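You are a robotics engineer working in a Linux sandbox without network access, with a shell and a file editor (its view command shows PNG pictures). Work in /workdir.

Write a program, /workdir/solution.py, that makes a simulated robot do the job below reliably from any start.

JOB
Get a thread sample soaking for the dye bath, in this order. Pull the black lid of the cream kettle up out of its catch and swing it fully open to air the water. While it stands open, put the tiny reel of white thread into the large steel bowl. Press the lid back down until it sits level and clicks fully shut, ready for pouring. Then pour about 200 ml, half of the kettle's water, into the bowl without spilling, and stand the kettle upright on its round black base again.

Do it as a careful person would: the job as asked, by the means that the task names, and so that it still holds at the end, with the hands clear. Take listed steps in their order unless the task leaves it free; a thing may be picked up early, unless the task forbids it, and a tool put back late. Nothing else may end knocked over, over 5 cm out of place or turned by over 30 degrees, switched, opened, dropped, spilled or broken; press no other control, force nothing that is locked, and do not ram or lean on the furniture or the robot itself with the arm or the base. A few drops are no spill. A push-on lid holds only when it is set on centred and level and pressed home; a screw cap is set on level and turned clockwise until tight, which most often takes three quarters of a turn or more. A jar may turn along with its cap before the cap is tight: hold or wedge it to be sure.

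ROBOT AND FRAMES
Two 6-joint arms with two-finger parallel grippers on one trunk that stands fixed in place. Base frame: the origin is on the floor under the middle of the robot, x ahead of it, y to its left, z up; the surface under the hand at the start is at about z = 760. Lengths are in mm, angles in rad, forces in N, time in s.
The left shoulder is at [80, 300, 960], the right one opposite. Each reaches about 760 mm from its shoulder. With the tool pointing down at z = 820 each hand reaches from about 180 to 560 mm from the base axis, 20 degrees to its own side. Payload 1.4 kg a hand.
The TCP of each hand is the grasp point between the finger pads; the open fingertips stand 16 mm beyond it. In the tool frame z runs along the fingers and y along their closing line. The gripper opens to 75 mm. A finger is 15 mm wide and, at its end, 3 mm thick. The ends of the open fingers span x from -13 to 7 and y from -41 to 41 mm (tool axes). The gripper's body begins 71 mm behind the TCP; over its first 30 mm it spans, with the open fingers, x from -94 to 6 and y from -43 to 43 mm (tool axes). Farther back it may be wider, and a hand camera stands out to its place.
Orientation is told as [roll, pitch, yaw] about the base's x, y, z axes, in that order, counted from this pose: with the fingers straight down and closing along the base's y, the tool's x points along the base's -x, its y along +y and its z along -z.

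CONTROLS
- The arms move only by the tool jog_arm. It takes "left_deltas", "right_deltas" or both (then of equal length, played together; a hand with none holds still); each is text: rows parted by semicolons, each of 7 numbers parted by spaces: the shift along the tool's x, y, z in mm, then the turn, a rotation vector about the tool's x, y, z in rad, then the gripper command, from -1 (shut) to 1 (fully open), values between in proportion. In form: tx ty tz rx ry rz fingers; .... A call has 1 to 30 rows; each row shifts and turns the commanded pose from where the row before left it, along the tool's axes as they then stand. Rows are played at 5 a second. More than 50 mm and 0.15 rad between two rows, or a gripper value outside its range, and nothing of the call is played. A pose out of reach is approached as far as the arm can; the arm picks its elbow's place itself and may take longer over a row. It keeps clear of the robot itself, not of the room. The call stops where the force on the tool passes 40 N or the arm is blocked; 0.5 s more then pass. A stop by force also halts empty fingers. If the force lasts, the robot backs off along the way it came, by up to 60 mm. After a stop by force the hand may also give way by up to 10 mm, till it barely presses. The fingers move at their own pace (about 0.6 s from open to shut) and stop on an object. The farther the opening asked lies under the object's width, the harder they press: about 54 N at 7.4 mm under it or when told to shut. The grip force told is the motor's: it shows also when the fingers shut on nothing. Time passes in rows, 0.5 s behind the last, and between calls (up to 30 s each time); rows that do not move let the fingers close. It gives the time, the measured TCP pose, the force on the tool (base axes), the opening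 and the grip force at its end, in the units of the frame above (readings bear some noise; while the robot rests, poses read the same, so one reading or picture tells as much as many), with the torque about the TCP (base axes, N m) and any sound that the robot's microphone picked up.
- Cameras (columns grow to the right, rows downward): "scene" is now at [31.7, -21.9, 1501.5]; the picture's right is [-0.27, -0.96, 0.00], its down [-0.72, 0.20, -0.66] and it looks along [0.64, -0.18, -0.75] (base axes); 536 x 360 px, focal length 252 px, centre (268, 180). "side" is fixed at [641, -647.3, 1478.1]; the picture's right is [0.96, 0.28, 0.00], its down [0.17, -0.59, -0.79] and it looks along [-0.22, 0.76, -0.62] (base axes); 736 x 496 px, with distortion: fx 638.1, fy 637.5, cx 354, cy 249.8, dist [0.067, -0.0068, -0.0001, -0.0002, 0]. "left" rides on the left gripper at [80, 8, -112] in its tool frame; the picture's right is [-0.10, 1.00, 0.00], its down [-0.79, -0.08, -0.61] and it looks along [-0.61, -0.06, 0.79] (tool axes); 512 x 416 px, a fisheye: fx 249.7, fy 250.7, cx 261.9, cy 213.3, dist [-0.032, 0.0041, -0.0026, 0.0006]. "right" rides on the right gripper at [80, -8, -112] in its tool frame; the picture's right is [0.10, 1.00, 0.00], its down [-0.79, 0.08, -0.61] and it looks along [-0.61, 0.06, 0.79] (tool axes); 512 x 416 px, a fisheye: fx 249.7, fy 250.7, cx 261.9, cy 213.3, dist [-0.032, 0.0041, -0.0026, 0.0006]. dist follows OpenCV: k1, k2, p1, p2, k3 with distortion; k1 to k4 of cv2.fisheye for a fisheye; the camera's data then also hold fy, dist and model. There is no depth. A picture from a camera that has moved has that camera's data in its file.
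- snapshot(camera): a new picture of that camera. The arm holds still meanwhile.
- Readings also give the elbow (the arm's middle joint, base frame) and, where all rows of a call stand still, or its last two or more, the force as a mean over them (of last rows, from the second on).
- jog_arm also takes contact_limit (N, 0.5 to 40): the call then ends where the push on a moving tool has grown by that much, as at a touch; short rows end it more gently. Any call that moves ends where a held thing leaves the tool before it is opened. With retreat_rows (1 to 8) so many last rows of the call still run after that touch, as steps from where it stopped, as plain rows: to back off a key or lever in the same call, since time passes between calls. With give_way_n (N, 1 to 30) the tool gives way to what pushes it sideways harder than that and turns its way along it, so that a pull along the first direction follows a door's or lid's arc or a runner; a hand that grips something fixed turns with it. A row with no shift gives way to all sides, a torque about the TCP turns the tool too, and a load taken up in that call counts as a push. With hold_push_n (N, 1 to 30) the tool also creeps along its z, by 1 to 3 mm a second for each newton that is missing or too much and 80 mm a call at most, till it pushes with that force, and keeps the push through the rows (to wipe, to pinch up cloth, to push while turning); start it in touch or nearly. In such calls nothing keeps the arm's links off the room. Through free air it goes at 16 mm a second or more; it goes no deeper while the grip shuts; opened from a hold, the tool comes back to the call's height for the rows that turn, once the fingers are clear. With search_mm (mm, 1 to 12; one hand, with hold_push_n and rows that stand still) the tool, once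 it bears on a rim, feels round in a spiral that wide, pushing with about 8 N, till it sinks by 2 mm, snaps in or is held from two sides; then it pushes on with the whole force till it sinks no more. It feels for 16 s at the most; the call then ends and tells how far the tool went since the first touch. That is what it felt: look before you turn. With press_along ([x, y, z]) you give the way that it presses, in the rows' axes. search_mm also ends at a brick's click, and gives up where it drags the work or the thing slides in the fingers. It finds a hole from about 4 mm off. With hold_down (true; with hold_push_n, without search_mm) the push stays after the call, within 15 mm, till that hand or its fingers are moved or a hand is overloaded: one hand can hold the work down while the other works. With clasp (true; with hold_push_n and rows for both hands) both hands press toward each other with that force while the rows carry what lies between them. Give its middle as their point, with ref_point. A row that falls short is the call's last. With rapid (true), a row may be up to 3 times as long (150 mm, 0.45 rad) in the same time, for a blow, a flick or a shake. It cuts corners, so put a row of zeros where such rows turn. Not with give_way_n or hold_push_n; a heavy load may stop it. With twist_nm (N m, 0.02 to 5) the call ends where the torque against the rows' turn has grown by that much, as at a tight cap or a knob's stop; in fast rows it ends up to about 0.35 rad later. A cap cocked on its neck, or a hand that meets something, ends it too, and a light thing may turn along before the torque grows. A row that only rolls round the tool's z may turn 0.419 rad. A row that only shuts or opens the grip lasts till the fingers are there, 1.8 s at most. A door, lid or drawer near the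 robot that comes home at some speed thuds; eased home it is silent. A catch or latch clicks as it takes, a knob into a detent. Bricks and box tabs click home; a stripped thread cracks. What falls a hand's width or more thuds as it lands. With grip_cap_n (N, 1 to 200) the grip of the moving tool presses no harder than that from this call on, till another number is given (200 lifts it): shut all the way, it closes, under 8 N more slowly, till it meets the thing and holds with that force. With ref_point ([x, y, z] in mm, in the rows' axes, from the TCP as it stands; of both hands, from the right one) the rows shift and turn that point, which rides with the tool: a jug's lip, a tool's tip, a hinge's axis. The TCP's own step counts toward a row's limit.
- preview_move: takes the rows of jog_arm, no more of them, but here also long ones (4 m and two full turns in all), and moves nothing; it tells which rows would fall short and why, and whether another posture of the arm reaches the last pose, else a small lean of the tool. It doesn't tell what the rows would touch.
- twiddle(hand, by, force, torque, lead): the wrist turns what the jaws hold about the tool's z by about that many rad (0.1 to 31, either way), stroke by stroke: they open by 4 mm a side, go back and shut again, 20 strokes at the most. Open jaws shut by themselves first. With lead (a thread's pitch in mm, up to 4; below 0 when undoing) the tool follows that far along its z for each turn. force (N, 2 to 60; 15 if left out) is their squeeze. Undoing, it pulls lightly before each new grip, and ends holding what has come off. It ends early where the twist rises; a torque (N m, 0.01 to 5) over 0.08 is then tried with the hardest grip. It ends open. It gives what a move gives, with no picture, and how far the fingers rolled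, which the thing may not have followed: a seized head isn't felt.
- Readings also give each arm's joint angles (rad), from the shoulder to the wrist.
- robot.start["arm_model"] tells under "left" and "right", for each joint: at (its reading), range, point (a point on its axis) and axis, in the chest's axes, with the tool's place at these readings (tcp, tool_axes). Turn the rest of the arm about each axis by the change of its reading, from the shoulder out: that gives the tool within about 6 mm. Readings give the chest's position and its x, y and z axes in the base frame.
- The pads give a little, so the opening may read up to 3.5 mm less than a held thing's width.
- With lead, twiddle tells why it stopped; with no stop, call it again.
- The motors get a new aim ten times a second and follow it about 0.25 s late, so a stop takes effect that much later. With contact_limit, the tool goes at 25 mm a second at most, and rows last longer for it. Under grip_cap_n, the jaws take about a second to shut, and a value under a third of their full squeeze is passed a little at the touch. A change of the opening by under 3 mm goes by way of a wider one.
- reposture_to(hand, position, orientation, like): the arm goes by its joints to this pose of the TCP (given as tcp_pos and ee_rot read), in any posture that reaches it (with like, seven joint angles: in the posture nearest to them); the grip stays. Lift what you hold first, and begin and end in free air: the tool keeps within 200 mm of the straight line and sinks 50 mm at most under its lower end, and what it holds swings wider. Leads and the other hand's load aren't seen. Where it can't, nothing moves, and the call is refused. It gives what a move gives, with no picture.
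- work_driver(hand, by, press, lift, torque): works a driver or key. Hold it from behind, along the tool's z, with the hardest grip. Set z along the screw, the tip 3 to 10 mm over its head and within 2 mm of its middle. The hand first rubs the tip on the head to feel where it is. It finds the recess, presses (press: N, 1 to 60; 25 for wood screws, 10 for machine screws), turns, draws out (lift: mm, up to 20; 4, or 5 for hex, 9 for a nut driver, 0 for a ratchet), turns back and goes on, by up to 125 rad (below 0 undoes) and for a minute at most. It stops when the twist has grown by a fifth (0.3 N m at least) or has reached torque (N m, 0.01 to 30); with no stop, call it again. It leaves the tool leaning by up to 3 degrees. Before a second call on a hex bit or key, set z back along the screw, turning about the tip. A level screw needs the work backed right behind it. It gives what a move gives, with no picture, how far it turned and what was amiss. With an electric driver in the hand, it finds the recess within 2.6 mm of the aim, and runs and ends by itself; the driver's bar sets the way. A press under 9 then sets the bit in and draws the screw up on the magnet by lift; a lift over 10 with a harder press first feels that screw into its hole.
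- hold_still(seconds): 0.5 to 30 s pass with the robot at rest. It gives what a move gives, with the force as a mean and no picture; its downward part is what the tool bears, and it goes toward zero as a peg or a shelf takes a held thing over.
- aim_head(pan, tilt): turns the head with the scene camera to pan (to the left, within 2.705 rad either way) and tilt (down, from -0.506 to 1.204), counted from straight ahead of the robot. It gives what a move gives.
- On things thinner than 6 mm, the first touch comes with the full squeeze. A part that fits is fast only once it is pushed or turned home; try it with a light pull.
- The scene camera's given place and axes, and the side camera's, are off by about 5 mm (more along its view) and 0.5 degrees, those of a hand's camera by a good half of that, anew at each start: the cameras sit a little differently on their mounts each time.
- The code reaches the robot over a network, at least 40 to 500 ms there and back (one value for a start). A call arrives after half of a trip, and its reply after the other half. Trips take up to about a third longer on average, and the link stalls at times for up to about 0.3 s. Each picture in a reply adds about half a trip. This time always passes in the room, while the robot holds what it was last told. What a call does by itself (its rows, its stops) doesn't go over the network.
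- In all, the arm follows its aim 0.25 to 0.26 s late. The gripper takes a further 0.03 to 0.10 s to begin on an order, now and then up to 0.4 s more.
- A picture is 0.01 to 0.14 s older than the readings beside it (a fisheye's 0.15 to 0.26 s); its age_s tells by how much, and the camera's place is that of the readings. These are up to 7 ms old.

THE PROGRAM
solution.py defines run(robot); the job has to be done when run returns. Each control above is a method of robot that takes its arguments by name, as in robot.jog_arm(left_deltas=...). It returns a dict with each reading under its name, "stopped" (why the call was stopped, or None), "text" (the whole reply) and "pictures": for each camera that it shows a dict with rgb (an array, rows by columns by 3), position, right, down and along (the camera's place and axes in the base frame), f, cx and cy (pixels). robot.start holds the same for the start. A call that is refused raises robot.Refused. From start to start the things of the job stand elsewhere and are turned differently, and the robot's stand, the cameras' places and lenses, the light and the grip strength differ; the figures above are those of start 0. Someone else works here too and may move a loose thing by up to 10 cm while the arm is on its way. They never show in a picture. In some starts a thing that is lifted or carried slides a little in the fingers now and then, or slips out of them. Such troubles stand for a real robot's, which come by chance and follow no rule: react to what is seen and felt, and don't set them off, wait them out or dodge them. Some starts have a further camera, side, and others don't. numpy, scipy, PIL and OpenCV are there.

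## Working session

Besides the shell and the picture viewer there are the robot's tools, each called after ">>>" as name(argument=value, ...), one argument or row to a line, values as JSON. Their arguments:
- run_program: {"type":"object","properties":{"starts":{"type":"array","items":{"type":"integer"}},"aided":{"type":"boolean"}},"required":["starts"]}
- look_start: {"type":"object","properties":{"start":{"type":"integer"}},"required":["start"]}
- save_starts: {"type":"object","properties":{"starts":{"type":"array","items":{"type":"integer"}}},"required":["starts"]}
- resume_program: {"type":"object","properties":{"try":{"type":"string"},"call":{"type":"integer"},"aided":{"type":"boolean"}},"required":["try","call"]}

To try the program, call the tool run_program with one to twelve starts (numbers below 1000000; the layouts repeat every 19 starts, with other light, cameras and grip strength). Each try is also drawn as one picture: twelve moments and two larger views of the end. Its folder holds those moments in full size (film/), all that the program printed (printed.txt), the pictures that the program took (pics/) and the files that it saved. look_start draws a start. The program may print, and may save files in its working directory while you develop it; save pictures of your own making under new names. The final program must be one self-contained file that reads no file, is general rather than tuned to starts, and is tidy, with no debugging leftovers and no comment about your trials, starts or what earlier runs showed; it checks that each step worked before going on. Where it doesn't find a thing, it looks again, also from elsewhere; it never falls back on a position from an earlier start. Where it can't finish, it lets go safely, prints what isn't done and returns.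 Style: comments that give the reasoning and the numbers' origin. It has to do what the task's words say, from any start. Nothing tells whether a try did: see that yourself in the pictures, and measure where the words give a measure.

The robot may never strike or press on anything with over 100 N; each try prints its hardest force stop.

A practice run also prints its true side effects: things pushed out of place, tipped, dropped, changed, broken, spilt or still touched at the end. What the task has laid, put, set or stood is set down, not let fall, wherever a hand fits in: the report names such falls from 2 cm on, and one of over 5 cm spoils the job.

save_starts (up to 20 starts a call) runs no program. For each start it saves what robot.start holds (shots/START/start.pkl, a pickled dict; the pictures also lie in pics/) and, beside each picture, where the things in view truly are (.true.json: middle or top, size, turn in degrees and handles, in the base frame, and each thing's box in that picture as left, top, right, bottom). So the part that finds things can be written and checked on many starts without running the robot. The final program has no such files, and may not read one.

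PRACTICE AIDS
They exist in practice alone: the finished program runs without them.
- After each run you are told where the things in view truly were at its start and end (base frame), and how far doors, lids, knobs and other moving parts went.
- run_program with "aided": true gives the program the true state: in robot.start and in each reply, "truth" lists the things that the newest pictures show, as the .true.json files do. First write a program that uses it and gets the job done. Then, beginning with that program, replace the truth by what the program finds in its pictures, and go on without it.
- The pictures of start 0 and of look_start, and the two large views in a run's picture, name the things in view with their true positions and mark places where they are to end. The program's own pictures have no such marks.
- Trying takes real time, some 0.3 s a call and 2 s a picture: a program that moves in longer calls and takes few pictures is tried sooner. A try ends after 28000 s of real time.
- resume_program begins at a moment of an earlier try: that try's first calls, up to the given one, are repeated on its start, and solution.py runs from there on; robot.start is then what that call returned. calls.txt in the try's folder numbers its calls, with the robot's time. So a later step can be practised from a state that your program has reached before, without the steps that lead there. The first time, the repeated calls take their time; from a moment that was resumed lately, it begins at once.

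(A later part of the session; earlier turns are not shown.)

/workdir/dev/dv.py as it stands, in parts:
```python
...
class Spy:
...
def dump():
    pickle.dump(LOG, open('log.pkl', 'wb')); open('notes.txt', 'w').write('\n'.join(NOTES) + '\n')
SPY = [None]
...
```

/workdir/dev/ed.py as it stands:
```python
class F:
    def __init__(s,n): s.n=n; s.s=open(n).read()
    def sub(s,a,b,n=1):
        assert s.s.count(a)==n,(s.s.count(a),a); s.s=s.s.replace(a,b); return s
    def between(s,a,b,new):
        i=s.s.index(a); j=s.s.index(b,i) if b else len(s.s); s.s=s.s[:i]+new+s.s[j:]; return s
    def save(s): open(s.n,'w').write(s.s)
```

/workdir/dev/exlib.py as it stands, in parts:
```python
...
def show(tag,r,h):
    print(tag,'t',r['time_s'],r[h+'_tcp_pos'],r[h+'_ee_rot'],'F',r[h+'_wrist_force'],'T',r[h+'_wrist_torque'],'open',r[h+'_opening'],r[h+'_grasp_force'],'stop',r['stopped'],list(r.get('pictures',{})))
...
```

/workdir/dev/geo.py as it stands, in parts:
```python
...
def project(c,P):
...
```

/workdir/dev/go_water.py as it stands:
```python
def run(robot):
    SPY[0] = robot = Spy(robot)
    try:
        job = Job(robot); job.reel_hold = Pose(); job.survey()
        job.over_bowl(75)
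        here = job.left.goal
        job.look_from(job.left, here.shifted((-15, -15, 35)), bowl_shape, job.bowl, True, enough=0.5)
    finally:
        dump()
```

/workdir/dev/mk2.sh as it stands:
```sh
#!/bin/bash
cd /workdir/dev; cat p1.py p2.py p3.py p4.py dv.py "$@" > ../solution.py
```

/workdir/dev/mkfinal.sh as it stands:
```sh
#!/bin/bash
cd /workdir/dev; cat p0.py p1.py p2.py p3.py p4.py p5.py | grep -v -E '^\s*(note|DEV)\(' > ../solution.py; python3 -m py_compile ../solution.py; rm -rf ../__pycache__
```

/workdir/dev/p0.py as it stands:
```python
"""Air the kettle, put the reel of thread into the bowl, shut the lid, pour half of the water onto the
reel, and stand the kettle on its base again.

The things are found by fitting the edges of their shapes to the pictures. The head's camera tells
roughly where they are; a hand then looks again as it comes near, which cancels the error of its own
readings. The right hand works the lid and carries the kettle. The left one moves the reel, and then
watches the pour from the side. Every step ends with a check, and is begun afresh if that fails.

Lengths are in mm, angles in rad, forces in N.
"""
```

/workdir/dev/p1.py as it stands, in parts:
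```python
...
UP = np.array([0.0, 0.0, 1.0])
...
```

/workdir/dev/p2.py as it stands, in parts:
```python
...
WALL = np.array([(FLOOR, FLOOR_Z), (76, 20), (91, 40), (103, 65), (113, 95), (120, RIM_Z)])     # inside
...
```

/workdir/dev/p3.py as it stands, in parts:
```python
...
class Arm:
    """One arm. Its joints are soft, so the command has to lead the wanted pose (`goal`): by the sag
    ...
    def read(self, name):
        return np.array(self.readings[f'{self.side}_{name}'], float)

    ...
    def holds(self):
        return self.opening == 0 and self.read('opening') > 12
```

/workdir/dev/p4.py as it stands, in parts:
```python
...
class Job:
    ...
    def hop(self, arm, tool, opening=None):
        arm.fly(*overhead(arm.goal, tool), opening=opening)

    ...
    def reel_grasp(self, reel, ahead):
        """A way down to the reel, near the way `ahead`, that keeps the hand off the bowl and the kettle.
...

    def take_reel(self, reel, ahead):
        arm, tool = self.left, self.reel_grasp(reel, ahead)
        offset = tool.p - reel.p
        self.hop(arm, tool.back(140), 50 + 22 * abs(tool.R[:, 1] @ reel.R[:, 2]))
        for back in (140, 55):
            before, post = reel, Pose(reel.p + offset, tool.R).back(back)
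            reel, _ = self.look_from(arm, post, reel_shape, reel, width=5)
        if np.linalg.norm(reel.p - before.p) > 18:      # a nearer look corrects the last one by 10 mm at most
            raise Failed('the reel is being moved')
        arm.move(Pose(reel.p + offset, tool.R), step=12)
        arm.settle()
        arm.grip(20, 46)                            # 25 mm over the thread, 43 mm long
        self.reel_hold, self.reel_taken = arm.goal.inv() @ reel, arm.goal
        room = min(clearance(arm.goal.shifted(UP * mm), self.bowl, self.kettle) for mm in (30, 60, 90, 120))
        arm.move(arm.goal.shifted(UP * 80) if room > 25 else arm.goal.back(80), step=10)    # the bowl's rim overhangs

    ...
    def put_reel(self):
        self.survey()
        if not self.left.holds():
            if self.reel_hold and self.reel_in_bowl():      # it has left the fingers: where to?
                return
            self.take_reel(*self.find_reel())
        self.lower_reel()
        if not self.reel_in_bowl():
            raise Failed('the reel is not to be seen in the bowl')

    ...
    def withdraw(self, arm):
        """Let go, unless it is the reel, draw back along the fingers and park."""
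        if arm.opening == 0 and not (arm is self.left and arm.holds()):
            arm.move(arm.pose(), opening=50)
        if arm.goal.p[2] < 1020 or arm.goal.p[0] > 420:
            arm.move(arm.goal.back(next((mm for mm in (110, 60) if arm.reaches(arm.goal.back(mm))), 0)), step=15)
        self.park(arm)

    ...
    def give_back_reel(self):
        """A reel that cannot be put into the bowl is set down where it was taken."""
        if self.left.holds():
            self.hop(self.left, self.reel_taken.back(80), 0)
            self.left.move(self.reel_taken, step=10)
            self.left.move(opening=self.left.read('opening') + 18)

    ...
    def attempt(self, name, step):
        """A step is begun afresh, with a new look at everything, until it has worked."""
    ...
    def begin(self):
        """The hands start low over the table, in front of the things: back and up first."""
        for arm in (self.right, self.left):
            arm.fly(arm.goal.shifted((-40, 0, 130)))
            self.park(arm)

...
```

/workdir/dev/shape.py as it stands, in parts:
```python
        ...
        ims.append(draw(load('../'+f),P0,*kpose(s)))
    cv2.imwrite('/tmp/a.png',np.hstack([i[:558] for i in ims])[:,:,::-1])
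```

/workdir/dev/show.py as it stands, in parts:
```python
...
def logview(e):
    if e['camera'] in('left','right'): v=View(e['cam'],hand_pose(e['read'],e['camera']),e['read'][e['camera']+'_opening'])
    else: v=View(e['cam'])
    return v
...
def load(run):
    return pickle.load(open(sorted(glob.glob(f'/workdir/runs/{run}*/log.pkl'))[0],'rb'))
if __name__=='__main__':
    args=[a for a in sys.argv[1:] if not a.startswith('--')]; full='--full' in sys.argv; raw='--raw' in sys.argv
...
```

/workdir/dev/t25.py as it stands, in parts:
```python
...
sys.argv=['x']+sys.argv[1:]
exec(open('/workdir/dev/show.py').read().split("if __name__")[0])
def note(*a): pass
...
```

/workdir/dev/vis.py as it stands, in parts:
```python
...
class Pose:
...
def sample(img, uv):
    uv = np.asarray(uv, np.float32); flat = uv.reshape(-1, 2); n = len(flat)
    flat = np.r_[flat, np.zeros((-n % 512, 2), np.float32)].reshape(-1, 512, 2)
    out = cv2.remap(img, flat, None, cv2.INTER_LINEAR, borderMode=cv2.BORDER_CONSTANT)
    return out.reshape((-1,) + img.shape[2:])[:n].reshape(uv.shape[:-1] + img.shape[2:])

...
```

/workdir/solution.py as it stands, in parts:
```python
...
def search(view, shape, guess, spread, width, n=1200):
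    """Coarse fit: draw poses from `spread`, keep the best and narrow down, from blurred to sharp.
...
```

>>> resume_program(
  try="072_start665641",
  call=180,
)

```text
start 665641: the program ran to its end; ended at 282 s after 8 calls; force stops 0; side effects: none; picture: runs/076_start665641/film.png
truly, at the start (base frame, mm): kettle lid middle [611.0, -93.0, 975.0], turned to -0.0 degrees (shut 0.0, open 82.0); thread spool middle [439.0, 192.0, 781.0], turned 16.0 degrees; dye bowl middle [630.0, 170.0, 822.0], turned -90.0 degrees; kettle middle [610.0, -121.0, 874.0], turned -90.0 degrees; kettle switch middle [513.0, -145.0, 798.0], turned to 0.0 degrees (shut 0.0, open 14.0); kettle plug middle [590.0, -330.0, 781.0], turned -90.0 degrees; kettle base cord middle [619.0, -218.0, 769.0]; kettle base middle [610.0, -90.0, 771.0], turned -90.0 degrees; ball winder crank middle [710.0, -570.0, 823.0], turned to 0.0 degrees (shut 0.0, open 360.0); ball winder core middle [790.0, -130.0, 807.0], turned -90.0 degrees
truly, at the end (base frame, mm): kettle lid middle [612.0, -93.0, 975.0], turned to -0.0 degrees (shut 0.0, open 82.0); thread spool middle [670.0, 166.0, 778.0], turned 151.0 degrees; dye bowl middle [630.0, 170.0, 822.0], turned -90.0 degrees; kettle middle [612.0, -121.0, 874.0], turned -88.0 degrees; empty spool middle [870.0, 90.0, 811.0], turned -90.0 degrees; kettle base middle [610.0, -90.0, 771.0], turned -90.0 degrees; empty spool middle [850.0, 10.0, 811.0], turned -90.0 degrees; kettle plug middle [590.0, -330.0, 781.0], turned -90.0 degrees; kettle switch middle [516.0, -147.0, 798.0], turned to 0.0 degrees (shut 0.0, open 14.0); ball winder core middle [790.0, -130.0, 807.0], turned -90.0 degrees; ball winder crank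 middle [710.0, -570.0, 823.0], turned to 0.0 degrees (shut 0.0, open 360.0); full spool middle [920.0, -60.0, 811.0], turned -90.0 degrees; kettle base cord middle [619.0, -218.0, 769.0]
truly, parts that move: kettle lid turns from 0 (shut) to 82 (open) degrees: -0 at the start, -0 to 82 on the way, -0 at the end; kettle switch turns from 0 (shut) to 14 (open) degrees: 0 at the start, 0 to 0 on the way, 0 at the end; ball winder crank turns from 0 (shut) to 360 (open) degrees: 0 at the start, 0 to 0 on the way, 0 at the end; ball winder chuck turns from 0 (shut) to 360 (open) degrees: 0 at the start, 0 to 0 on the way, 0 at the end; spool winder run key slides from 0 (shut) to 2 (open) mm: -0 at the start, -0 to -0 on the way, -0 at the end
```

```bash
cd /workdir; cp dev/final_v5.py solution.py; ls runs | tail -4
```

```text
073_start747573
074_start747573
075_start279875
076_start665641
```

```bash
cd /workdir/dev; cat > t70.py <<'EOF'
exec(open('/workdir/dev/show.py').read().split("if __name__")[0])
ims=[]
for name in sys.argv[1:]:
    d=sorted(glob.glob(f'/workdir/runs/{name}*'))[0]
    L=pickle.load(open(d+'/log.pkl','rb'))
    E=[e for e in L if e['camera']=='left' and e['fits'] and e['fits'][-1]['name']=='bowl_shape']
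    row=[]
    for e in E[:2]:
        f=e['fits'][-1]; v=logview(e); v.pose=Pose(*f['view']); B=Pose(*f['pose']); print(name, f['score'])
        zs=np.arange(3,45,0.15); a=np.radians(np.arange(0,360,.8)); r=np.interp(zs,WALL[:,1],WALL[:,0])
        P=np.stack([r[:,None]*np.cos(a),r[:,None]*np.sin(a),zs[:,None]+0*a],-1)
        im=sample(v.rgb,v.project(B(P)))[::-1]; im=np.clip((im-60)*1.3,0,255).astype(np.uint8).copy()
        for z in range(5,45,5):
            y=len(zs)-1-int((z-3)/.15); cv2.line(im,(0,y),(10,y),(255,0,0)); cv2.line(im,(220,y),(230,y),(255,0,0)); cv2.putText(im,str(z),(12,y+4),0,.35,(255,0,0))
        c=v.project(B(UP*10)).astype(int); crop=cv2.resize(v.rgb[max(c[1]-70,0):c[1]+70,c[0]-70:c[0]+70].astype(np.uint8),(280,280),interpolation=cv2.INTER_CUBIC)
        row.append(np.hstack([crop,im]))
    ims.append(np.hstack(row))
from PIL import Image
Image.fromarray(np.vstack(ims)).save('/tmp/a.png')
zs=np.arange(3,40,.1); r=np.interp(zs,WALL[:,1],WALL[:,0]); V=np.cumsum(np.pi*r*r*.1)/1000
print([(z,round(float(np.interp(z,zs,V)))) for z in (14,16,17,18,19,20,22,24)])
EOF
python3 t70.py 074 075 076
```

```text
074 0.6226473678995336
074 0.6850143690967786
075 0.7367974105259629
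075 0.7593066694390848
076 0.692421175017208
076 0.6969611600482579
[(14, 137), (16, 168), (17, 184), (18, 201), (19, 218), (20, 236), (22, 273), (24, 311)]
```

View /tmp/a.png

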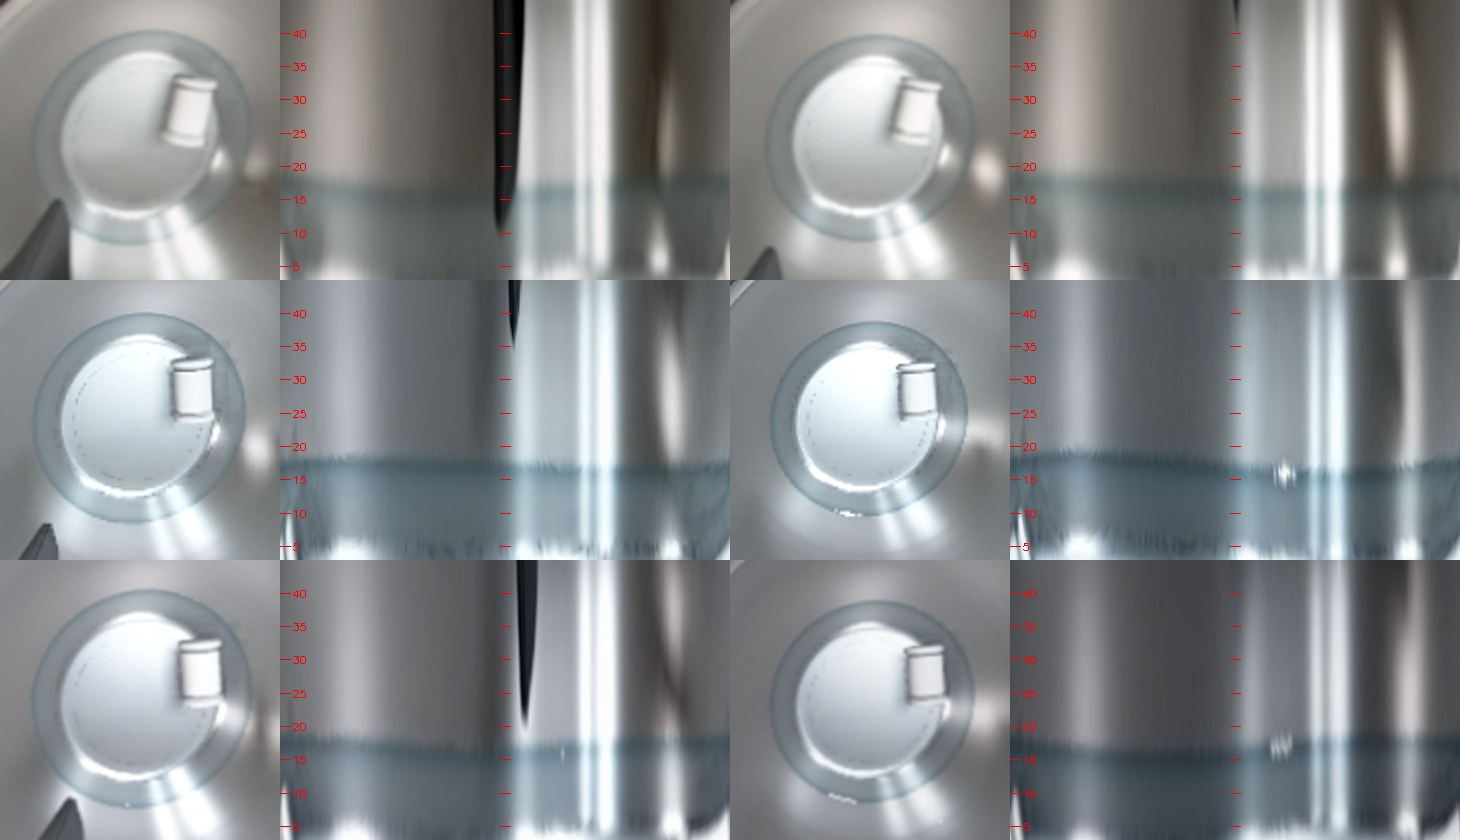

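```bash
cd /workdir/dev; sed -n '/^def sample/,$p' p1.py; sed -n '120,146p;179,$p' p2.py; sed -n '/def lower_reel/,/def reel_in_bowl/p' p4.py
```

```text
def sample(image, uv):
    """Bilinear values at any array of pixel places, zero outside (cv2.remap wants a 2-D map)."""
    flat = np.asarray(uv, np.float32).reshape(-1, 2)
    grid = np.r_[flat, np.zeros((1024 - len(flat) % 1024, 2), np.float32)].reshape(-1, 1024, 2)
    values = cv2.remap(image, grid, None, cv2.INTER_LINEAR).reshape((-1,) + image.shape[2:])
    return values[:len(flat)].reshape(uv.shape[:-1] + image.shape[2:])


# A thing is known by its shape: a function that gives, for an eye in the thing's own frame, the
# edges that this eye sees. Each row holds a point, the edge's direction, the way out of the thing,
# a sign (1: brighter inside, -1: darker inside, 0: either) and a weight.

def curve(points, out, sign, weight=1.0):
    n = len(points)
    return np.c_[points, unit(np.gradient(points, axis=0)), np.broadcast_to(out, (n, 3)),
                 np.full(n, sign), np.full(n, weight)]


def arc(r, z, start=0.0, end=2 * np.pi, n=32):
    a = start + (end - start) * (np.arange(n) + 0.5) / n
    return np.c_[r * np.cos(a), r * np.sin(a), np.full(n, float(z))]


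def circle(r, z, sign, weight=1.0, start=0.0, end=2 * np.pi, n=32):
    points = arc(r, z, start, end, n)
    return curve(points, points * (1, 1, 0), sign, weight)


def flanks(eye, low, high, n, sign, weight=1.0):
    """The two edges of a cone between the (radius, height) pairs, and the angles where they lie."""
    r_eye = low[0] + (high[0] - low[0]) * (eye[2] - low[1]) / (high[1] - low[1])
    half = np.arccos(np.clip(r_eye / (np.hypot(eye[0], eye[1]) + 1e-9), -1, 1))
    angles = np.arctan2(eye[1], eye[0]) + np.array([-half, half])
    r, z = np.linspace(low, high, n).T
    return [curve(np.c_[r * np.cos(a), r * np.sin(a), z], (np.cos(a), np.sin(a), 0), sign, weight)
            for a in angles], angles


def silhouette(eye, solid, n, sign, weight=1.0):
    """The outline of a convex solid that is given by points on it."""
    middle = solid.mean(0)
    axes = np.linalg.svd((middle - eye)[None])[2]
    seen = (solid - eye) @ axes.T
    flat = seen[:, 1:] / seen[:, :1]
    loop = cv2.convexHull(flat.astype(np.float32), returnPoints=False)[:, 0]
    loop = np.r_[loop, loop[0]]
    way = np.r_[0, np.cumsum(np.linalg.norm(np.diff(flat[loop], axis=0), axis=1))]
    at = way[-1] * (np.arange(n) + 0.5) / n
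    points = np.stack([np.interp(at, way, solid[loop, i]) for i in range(3)], 1)
    return curve(points, points - middle, sign, weight)


def placed(edges, pose):
    return np.c_[pose(edges[:, :3]), edges[:, 3:6] @ pose.R.T, edges[:, 6:9] @ pose.R.T, edges[:, 9:]]


def in_picture(view, edges):
    """Pixel places of edges given in the base frame, and their outward normals in the picture."""
    uv = view.project(edges[:, :3])
    along = unit(view.project(edges[:, :3] + 0.1 * edges[:, 3:6]) - uv)
    normal = np.c_[-along[:, 1], along[:, 0]]
    out = view.project(edges[:, :3] + 0.1 * unit(edges[:, 6:9])) - uv
    return uv, normal * np.where((out * normal).sum(1) < 0, -1, 1)[:, None]


def contrast(inner, outer, sign):
    """How well two colours fit an edge of this sign; a change of hue counts for unsigned ones."""
    d = inner - outer
    bright = (d[..., 0] + d[..., 1] + d[..., 2]) / 3
    return np.where(sign == 0, np.abs(bright) + np.abs(d[..., 0] - d[..., 2]), sign * bright)


def doubt(pose, pivot, shift, swing, slide=0.0, spin=0.0):
    """Columns of likely pose changes: the camera's own shift and its swing about `pivot`, and the
    thing's slide and spin on the table."""
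    columns = [np.r_[e * np.hypot(shift, slide * (1 - e[2])), 0, 0, 0] for e in np.eye(3)]
    columns += [np.r_[np.cross(e, pose.p - pivot), e] * swing for e in np.eye(3)]
    return np.array(columns + [np.r_[0, 0, 0, UP * spin]]).T


def edge_score(view, image, points, edges, normal, gap):
    """Mean contrast across the edges, for many placings (first axis of `points`) at once."""
    uv = view.project(points)
    inner, outer = uv - gap * normal, uv + gap * normal
    seen = sample(view.free, inner) * sample(view.free, outer)
    # Capping keeps one strong edge from outvoting the shape; hidden points get a small flat vote.
    votes = np.clip(contrast(sample(image, inner), sample(image, outer), edges[:, 9]), -0.5, 0.5)
    return (votes * seen + 0.15 * (1 - seen)) @ edges[:, 10] / edges[:, 10].sum()


def search(view, shape, guess, spread, width, n=1200):
    """Coarse fit: draw poses from `spread`, keep the best and narrow down, from blurred to sharp.
    Contrast is taken no farther from an edge than `width`, half the thing's thinnest main part."""
    rng = np.random.default_rng(0)
    k = spread.shape[1]
    draws, pose = rng.normal(size=(3 * n, k)), guess
    draws[0] = 0
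    for gap in (14, 9, 6, 4, 2.5):
        edges = shape(pose.inv()(view.pose.p))
        now = placed(edges, pose)
        gaps = np.clip(width * view.focal[0] / np.linalg.norm(now[:, :3] - view.pose.p, axis=1), 1.5, gap)
        image = cv2.GaussianBlur(view.log, (0, 0), np.median(gaps) / 2)
        changes = draws @ spread.T
        points = edges[:, :3] @ (turn(changes[:, 3:]) @ guess.R).transpose(0, 2, 1)
        points += (guess.p + changes[:, :3])[:, None]
        score = edge_score(view, image, points, edges, in_picture(view, now)[1], gaps[:, None])
        top = draws[np.argsort(0.0015 * (draws ** 2).sum(1) - score)[:40]]
        pose = guess.moved(spread @ top[0])
        scatter = rng.multivariate_normal(np.zeros(k), 0.25 * np.cov(top.T) + 0.002 * np.eye(k), n)
        draws = top[(40 * rng.random(n) ** 2).astype(int)] + scatter
        draws[:5] = top[:5]
    return pose


def find_edges(view, edges, reach):
    """For each edge point the offset (pixels, outward) to the best true edge within `reach`. Grain
    grows with the root of brightness; on that scale it gives steps of up to 0.04, a clear edge 0.2."""
    uv, normal = in_picture(view, edges)
    steps = np.arange(-reach - 1.5, reach + 1.6, 0.5)
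    line = uv[:, None] + steps[:, None] * normal[:, None]
    aside = np.c_[normal[:, 1], -normal[:, 0]][:, None]
    profile = np.sqrt(sum(sample(view.rgb, line + k * aside) for k in (-1, 0, 1)) / 3 + 20) / 5
    steps = steps[2:-2]
    c = contrast(profile[:, :-4], profile[:, 4:], edges[:, 9:10]) * (sample(view.free, line[:, 2:-2]) > 0.99)
    peak = (c[:, 1:-1] >= c[:, :-2]) & (c[:, 1:-1] > c[:, 2:])
    merit = np.minimum(c[:, 1:-1], 0.35) * peak * np.exp(-0.8 * (steps[1:-1] / reach) ** 2)
    i, j = np.arange(len(edges)), merit.argmax(1) + 1
    before, at, after = c[i, j - 1], c[i, j], c[i, j + 1]
    offset = steps[j] + 0.25 * np.clip((before - after) / np.minimum(before - 2 * at + after, -1e-6), -1, 1)
    glare = (sample(view.rgb, uv + 3 * normal).min(1) > 242) & (edges[:, 9] > 0)    # white hides a bright edge
    seen = (sample(view.free, uv) > 0.99) & ~glare
    strength = np.clip((at - 0.04) / 0.15, 0, 1) * (merit[i, j - 1] > 0) * seen
    return uv, normal, offset, strength, seen


def agreement(view, shape, pose):
    """The share of the shape's edges that the picture shows within about a pixel. A shape that is
    mostly out of sight cannot score."""
    edges = placed(shape(pose.inv()(view.pose.p)), pose)
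    _, _, offset, strength, seen = find_edges(view, edges, 2)
    hits = np.minimum(2 * strength, 1) * np.exp(-0.4 * offset ** 2)
    return hits @ edges[:, 10] / max(seen @ edges[:, 10], 0.5 * edges[:, 10].sum(), 1)


def refine(view, shape, pose, guess, spread, reaches=(5, 4, 3, 3, 2, 2, 2)):
    """Fine fit: robust least squares of the shape onto the nearest edges, held by the guess."""
    hold = np.linalg.inv(spread @ spread.T + np.diag([1e-4] * 3 + [1e-8] * 3))
    for reach in reaches:
        edges = placed(shape(pose.inv()(view.pose.p)), pose)
        uv, normal, offset, strength, _ = find_edges(view, edges, reach)
        slope = np.array([((view.project(edges[:, :3] + e / 10) - uv) * normal).sum(1) * 10 for e in np.eye(3)]).T
        J = np.c_[slope, np.cross(edges[:, :3] - pose.p, slope)]
        change = np.zeros(6)
        for _ in range(4):
            w = strength * edges[:, 10] / (1 + ((offset - J @ change) / (0.4 * reach)) ** 2) ** 2
            change = np.linalg.solve((J.T * w) @ J + hold, (J.T * w) @ offset - hold @ pose.minus(guess))
        pose = pose.moved(change)
    return pose


def best(fits):
    return max(fits, key=lambda found: found[1])


def fit(view, shape, guess, spread, width):
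    """The pose of a thing near `guess` and how well it agrees with the picture."""
    coarse = search(view, shape, guess, spread, width)
    poses = [refine(view, shape, pose, guess, spread) for pose in (coarse, guess)]
    return best((pose, agreement(view, shape, pose)) for pose in poses)


def sweep(view, shape, pose, step, gap, count):
    """Slide a shape, posed as given, all over the table; the best places, best first."""
    image = cv2.GaussianBlur(view.log, (0, 0), gap / 2)
    tile = np.arange(-50 + step / 2, 50, step)
    shifts = np.stack(np.meshgrid(tile, tile, [0.0]), -1).reshape(-1, 3)
    places, scores = [], []
    for x in np.arange(250, 851, 100):          # all that the arms can reach, and a margin
        for y in np.arange(-550, 551, 100):     # edges look much the same within one tile
            middle = Pose((x, y, pose.p[2]), pose.R)
            edges = placed(shape(middle.inv()(view.pose.p)), middle)
            normal = in_picture(view, edges)[1]
            scores.append(edge_score(view, image, edges[:, :3] + shifts[:, None], edges, normal, gap))
            places.append(middle.p + shifts)
    places, scores = np.vstack(places), np.concatenate(scores)
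    found = []
    for _ in range(count):
        found.append(Pose(places[scores.argmax()], pose.R))
        scores[np.linalg.norm(places - found[-1].p, axis=1) < 4 * step] = -1
    return found


# A true outline agrees by 0.7 and more. Chance edges give about a third near one guess (a half for the
# small reel on the streaky table), but up to 0.7 where the best of a whole cluttered table is taken.
SURE, SURE_ANYWHERE = 0.55, 0.72


def candidates(view, shape, z):
    """The three best fits of a round thing that stands anywhere on the table."""
    return [fit(view, shape, pose, doubt(pose, view.pivot, 4, 0.01, 8), 9)
            for pose in sweep(view, shape, standing(0, 0, z), 10, 3, 3)]


def locate_kettle(view):
    """First the cone, then the way that handle and gauge are turned; a cone of yarn has neither. Their
    edges are counted, less the third that chance gives: a mean would favour a pose that hides them."""
    def marks(pose):
        return (agreement(view, kettle_marks, pose) - 0.35) * len(kettle_marks(pose.inv()(view.pose.p)))

    fits = []
    for cone, _ in candidates(view, kettle_round, SEAT):
        turned = [cone @ standing(0, 0, 0, yaw) for yaw in deg(np.arange(0, 360, 3))]
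        first, *others = sorted(turned, key=marks, reverse=True)
        for pose in first, next(other for other in others if angle_between(other, first) > deg(15)):
            fits.append(fit(view, kettle_body, pose, doubt(pose, view.pivot, 3, 0.005, 3, 0.08), 9))
    return max(fits, key=lambda found: marks(found[0]))


    score[places[..., 0] < 270] = -np.inf                   # nearer than that there is no table
    for _ in range(3):
        spots.append(places[np.unravel_index(score.argmax(), score.shape)])
        score[np.linalg.norm(places - spots[-1], axis=-1) < 30] = -np.inf
    return spots


def locate_reel(view, place):
    """The reel near a place on the table: standing, or lying one of four ways. A camera that dips some
    degrees more than it reads misjudges the range by 30 mm. Overexposure bleeds by a good pixel: 1.6 mm."""
    poses, lying = [standing(*place[:2], TABLE + REEL_HALF)], Pose(R=turn((0, np.pi / 2, 0)))
    poses += [standing(*place[:2], TABLE + REEL_R, yaw) @ lying for yaw in deg([0, 45, 90, 135])]
    fits, glaring = [], functools.partial(reel_shape, halo=1.6)
    for guess in poses:
        farther = np.r_[30 * unit(guess.p - view.pose.p), 0, 0, 0]
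        spread = np.c_[doubt(guess, view.pivot, 9, deg(1.5), 6, 0.25), farther]
        pose, score = fit(view, reel_shape, guess, spread, 5)
        fits.append((pose, max(score, agreement(view, glaring, refine(view, glaring, pose, guess, spread)))))
    return best(fits)


def floor_taken(bowl, view):
    """Whether something lies in the bowl. Its bare floor is smooth, with no streak more than 8 grey
    levels darker than what is round it; the reel's outline and shadow give 14 to 30."""
    steps = np.arange(-80, 81.0)
    places = np.stack(np.meshgrid(steps, steps, [FLOOR_Z]), -1)[:, :, 0]
    uv = view.project(bowl(places))
    grey = sample(view.rgb.mean(2), uv)
    streaks = cv2.GaussianBlur(grey, (0, 0), 4) - cv2.GaussianBlur(grey, (0, 0), 1.5)
    inside = (np.hypot(places[..., 0], places[..., 1]) < FLOOR - 9) & over_rim(places, bowl.inv()(view.pose.p), 22)
    note('floor', np.percentile(streaks * inside * sample(view.free, uv), 99.5))
    return np.percentile(streaks * inside * sample(view.free, uv), 99.5) > 11
    def lower_reel(self):
        arm, bowl = self.left, self.over_bowl(0)[0]
        down, over = self.into_bowl(bowl)
        down, over = self.into_bowl(self.look_from(arm, down.shifted(over), bowl_shape, bowl, enough=0.4)[0])
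        arm.move(down.shifted(over * 0.1), step=15)
        arm.settle(2, 2)
        arm.move(down, step=6)
        note('down', arm)
        if not arm.holds() or np.linalg.norm(arm.error()[:3]) > 15:
            raise Failed('the reel has not come down on the floor of the bowl')
        arm.move(opening=arm.read('opening') + 18)
        arm.move(down.shifted(over), step=15)

    def reel_in_bowl(self):
```

```bash
cd /workdir/dev; cp p4.py p4_v10.py; python3 - <<'EOF'
from ed import F
f = F('p4.py')
f.sub('''    def take_reel(self, reel, ahead):
        arm, tool = self.left, self.reel_grasp(reel, ahead)
        offset = tool.p - reel.p
''', '''    def carries_reel(self):
        return self.reel_hold is not None and self.left.holds()

    def take_reel(self, reel, ahead):
        arm, tool = self.left, self.reel_grasp(reel, ahead)
        offset, self.reel_hold = tool.p - reel.p, None
''')
f.sub('''        if not self.left.holds():
            if self.reel_hold''', '''        if not self.carries_reel():
            if self.reel_hold''')
f.sub("not (arm is self.left and arm.holds())", "not (arm is self.left and self.carries_reel())")
f.sub('''        if self.left.holds():
            self.hop(self.left, self.reel_taken''', '''        if self.carries_reel():
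            self.hop(self.left, self.reel_taken''')
f.save()
EOF
diff p4_v10.py p4.py
cat > go_grip.py <<'EOF'

def run(robot):
    SPY[0] = robot = Spy(robot)
    real, calls = Arm.grip, []
    def grip(self, a, b):          # the first grip is judged by a window that the reel cannot meet
        calls.append(1)
        return real(self, *((60, 70) if len(calls) == 1 else (a, b)))
    Arm.grip = grip
    try:
        job = Job(robot); job.begin()
        print(job.attempt('reel', job.put_reel))
    finally:
        dump()
EOF
./mk2.sh go_grip.py
```

```text
253a254,256
>     def carries_reel(self):
>         return self.reel_hold is not None and self.left.holds()
> 
256c259
<         offset = tool.p - reel.p
---
>         offset, self.reel_hold = tool.p - reel.p, None
319c322
<         if not self.left.holds():
---
>         if not self.carries_reel():
543c546
<         if arm.opening == 0 and not (arm is self.left and arm.holds()):
---
>         if arm.opening == 0 and not (arm is self.left and self.carries_reel()):
559c562
<         if self.left.holds():
---
>         if self.carries_reel():
```

>>> run_program(
  starts=[466887,665641,836260],
  aided=true,
)

```text
start 466887: the program ran to its end; ended at 79 s after 59 calls; force stops 0; side effects: none; picture: runs/077_start466887/film.png
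truly, at the start (base frame, mm): kettle lid middle [561.0, -143.0, 975.0], turned to -0.0 degrees (shut 0.0, open 82.0); thread spool middle [393.0, 220.0, 781.0], turned -48.0 degrees; dye bowl middle [580.0, 120.0, 822.0], turned -90.0 degrees; kettle middle [560.0, -171.0, 874.0], turned -90.0 degrees; kettle switch middle [463.0, -195.0, 798.0], turned to 0.0 degrees (shut 0.0, open 14.0); kettle plug middle [540.0, -380.0, 781.0], turned -90.0 degrees; kettle base cord middle [569.0, -268.0, 769.0]; kettle base middle [560.0, -140.0, 771.0], turned -90.0 degrees; ball winder core middle [740.0, -180.0, 807.0], turned -90.0 degrees; ball winder core middle [800.0, -260.0, 807.0], turned -90.0 degrees; ball winder crank middle [660.0, -620.0, 823.0], turned to 0.0 degrees (shut 0.0, open 360.0); taut yarn hank middle [676.0, 600.0, 813.0], turned -90.0 degrees
truly, at the end (base frame, mm): kettle lid middle [561.0, -143.0, 975.0], turned to -0.0 degrees (shut 0.0, open 82.0); thread spool middle [619.0, 119.0, 778.0], turned 156.0 degrees; dye bowl middle [580.0, 120.0, 822.0], turned -90.0 degrees; kettle middle [560.0, -171.0, 874.0], turned -90.0 degrees; kettle plug middle [540.0, -380.0, 781.0], turned -90.0 degrees; kettle switch middle [463.0, -195.0, 798.0], turned to 0.0 degrees (shut 0.0, open 14.0); kettle base cord middle [569.0, -268.0, 769.0]; ball winder crank middle [660.0, -620.0, 823.0], turned to 0.0 degrees (shut 0.0, open 360.0); taut yarn hank middle [676.0, 600.0, 813.0], turned -90.0 degrees
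truly, parts that move: kettle lid turns from 0 (shut) to 82 (open) degrees: -0 at the start, -0 to -0 on the way, -0 at the end; kettle switch turns from 0 (shut) to 14 (open) degrees: 0 at the start, 0 to 0 on the way, 0 at the end; ball winder crank turns from 0 (shut) to 360 (open) degrees: 0 at the start, 0 to 0 on the way, 0 at the end
reel: the fingers shut to 26 mm, which is not the right thing
True

start 665641: the program ran to its end; ended at 86 s after 62 calls; force stops 0; side effects: none; picture: runs/077_start665641/film.png
truly, at the start (base frame, mm): kettle lid middle [611.0, -93.0, 975.0], turned to -0.0 degrees (shut 0.0, open 82.0); thread spool middle [439.0, 192.0, 781.0], turned 16.0 degrees; dye bowl middle [630.0, 170.0, 822.0], turned -90.0 degrees; kettle middle [610.0, -121.0, 874.0], turned -90.0 degrees; kettle switch middle [513.0, -145.0, 798.0], turned to 0.0 degrees (shut 0.0, open 14.0); kettle plug middle [590.0, -330.0, 781.0], turned -90.0 degrees; kettle base cord middle [619.0, -218.0, 769.0]; kettle base middle [610.0, -90.0, 771.0], turned -90.0 degrees; ball winder crank middle [710.0, -570.0, 823.0], turned to 0.0 degrees (shut 0.0, open 360.0); ball winder core middle [790.0, -130.0, 807.0], turned -90.0 degrees
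truly, at the end (base frame, mm): kettle lid middle [611.0, -93.0, 975.0], turned to -0.0 degrees (shut 0.0, open 82.0); thread spool middle [655.0, 181.0, 778.0], turned -36.0 degrees; dye bowl middle [630.0, 170.0, 822.0], turned -90.0 degrees; kettle middle [610.0, -121.0, 874.0], turned -90.0 degrees; kettle plug middle [590.0, -330.0, 781.0], turned -90.0 degrees; kettle switch middle [513.0, -145.0, 798.0], turned to 0.0 degrees (shut 0.0, open 14.0); ball winder crank middle [710.0, -570.0, 823.0], turned to 0.0 degrees (shut 0.0, open 360.0)
truly, parts that move: kettle lid turns from 0 (shut) to 82 (open) degrees: -0 at the start, -0 to -0 on the way, -0 at the end; kettle switch turns from 0 (shut) to 14 (open) degrees: 0 at the start, 0 to 0 on the way, 0 at the end; ball winder crank turns from 0 (shut) to 360 (open) degrees: 0 at the start, 0 to 0 on the way, 0 at the end
reel: the fingers shut to 26 mm, which is not the right thing
True

start 836260: the program ran to its end; ended at 112 s after 61 calls; force stops 0; side effects: none; picture: runs/077_start836260/film.png
truly, at the start (base frame, mm): kettle lid middle [561.0, -143.0, 975.0], turned to -0.0 degrees (shut 0.0, open 82.0); thread spool middle [390.0, 99.0, 781.0], turned 139.0 degrees; dye bowl middle [571.0, 143.0, 822.0], turned 178.0 degrees; kettle middle [560.0, -171.0, 874.0], turned -90.0 degrees; kettle switch middle [463.0, -195.0, 798.0], turned to 0.0 degrees (shut 0.0, open 14.0); kettle plug middle [540.0, -380.0, 781.0], turned -90.0 degrees; kettle base cord middle [569.0, -268.0, 769.0]; kettle base middle [560.0, -140.0, 771.0], turned -90.0 degrees; ball winder core middle [740.0, -180.0, 807.0], turned -90.0 degrees; ball winder core middle [800.0, -260.0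, 807.0], turned -90.0 degrees; taut yarn hank middle [676.0, 600.0, 813.0], turned -90.0 degrees; ball winder crank middle [660.0, -620.0, 823.0], turned to 0.0 degrees (shut 0.0, open 360.0)
truly, at the end (base frame, mm): kettle lid middle [561.0, -143.0, 975.0], turned to -0.0 degrees (shut 0.0, open 82.0); thread spool middle [607.0, 143.0, 778.0], turned -51.0 degrees; dye bowl middle [571.0, 143.0, 822.0], turned 178.0 degrees; kettle middle [560.0, -171.0, 874.0], turned -90.0 degrees; kettle plug middle [540.0, -380.0, 781.0], turned -90.0 degrees; kettle switch middle [463.0, -195.0, 798.0], turned to 0.0 degrees (shut 0.0, open 14.0); kettle base cord middle [569.0, -268.0, 769.0]; ball winder crank middle [660.0, -620.0, 823.0], turned to 0.0 degrees (shut 0.0, open 360.0); taut yarn hank middle [676.0, 600.0, 813.0], turned -90.0 degrees
truly, parts that move: kettle lid turns from 0 (shut) to 82 (open) degrees: -0 at the start, -0 to -0 on the way, -0 at the end; kettle switch turns from 0 (shut) to 14 (open) degrees: 0 at the start, 0 to 0 on the way, 0 at the end; ball winder crank turns from 0 (shut) to 360 (open) degrees: 0 at the start, 0 to 0 on the way, 0 at the end
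reel: the fingers shut to 24 mm, which is not the right thing
True
```

```bash
cd /workdir; cp dev/final_v5.py solution.py
```

```text
(no output)
```

```bash
cd /workdir/dev; ./mkfinal.sh; cd ..; cp solution.py dev/final_v6.py; diff dev/final_v5.py solution.py; awk 'length>118' solution.py; grep -n -E "note\(|DEV|truth|open\(|pickle" solution.py; md5sum solution.py; python3 - <<'EOF'
import os, random, re
used = {int(re.search(r'start(\d+)', d).group(1)) for d in os.listdir('runs')}
if os.path.isdir('shots'): used |= {int(d) for d in os.listdir('shots') if d.isdigit()}
random.seed(20261222)
out, layouts = [], set()
while len(out) < 12:
    s = random.randrange(100000, 1000000)
    if s not in used and s % 19 not in layouts: out.append(s); layouts.add(s % 19)
print(out)
EOF
```

```text
948a949,951
>     def carries_reel(self):
>         return self.reel_hold is not None and self.left.holds()
> 
951c954
<         offset = tool.p - reel.p
---
>         offset, self.reel_hold = tool.p - reel.p, None
1012c1015
<         if not self.left.holds():
---
>         if not self.carries_reel():
1226c1229
<         if arm.opening == 0 and not (arm is self.left and arm.holds()):
---
>         if arm.opening == 0 and not (arm is self.left and self.carries_reel()):
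1242c1245
<         if self.left.holds():
---
>         if self.carries_reel():
35f932d0384f5b8bfbe022ca3862786c  solution.py
[617890, 298914, 195441, 642638, 325440, 600608, 259486, 774134, 502906, 200184, 960721, 734971]
```

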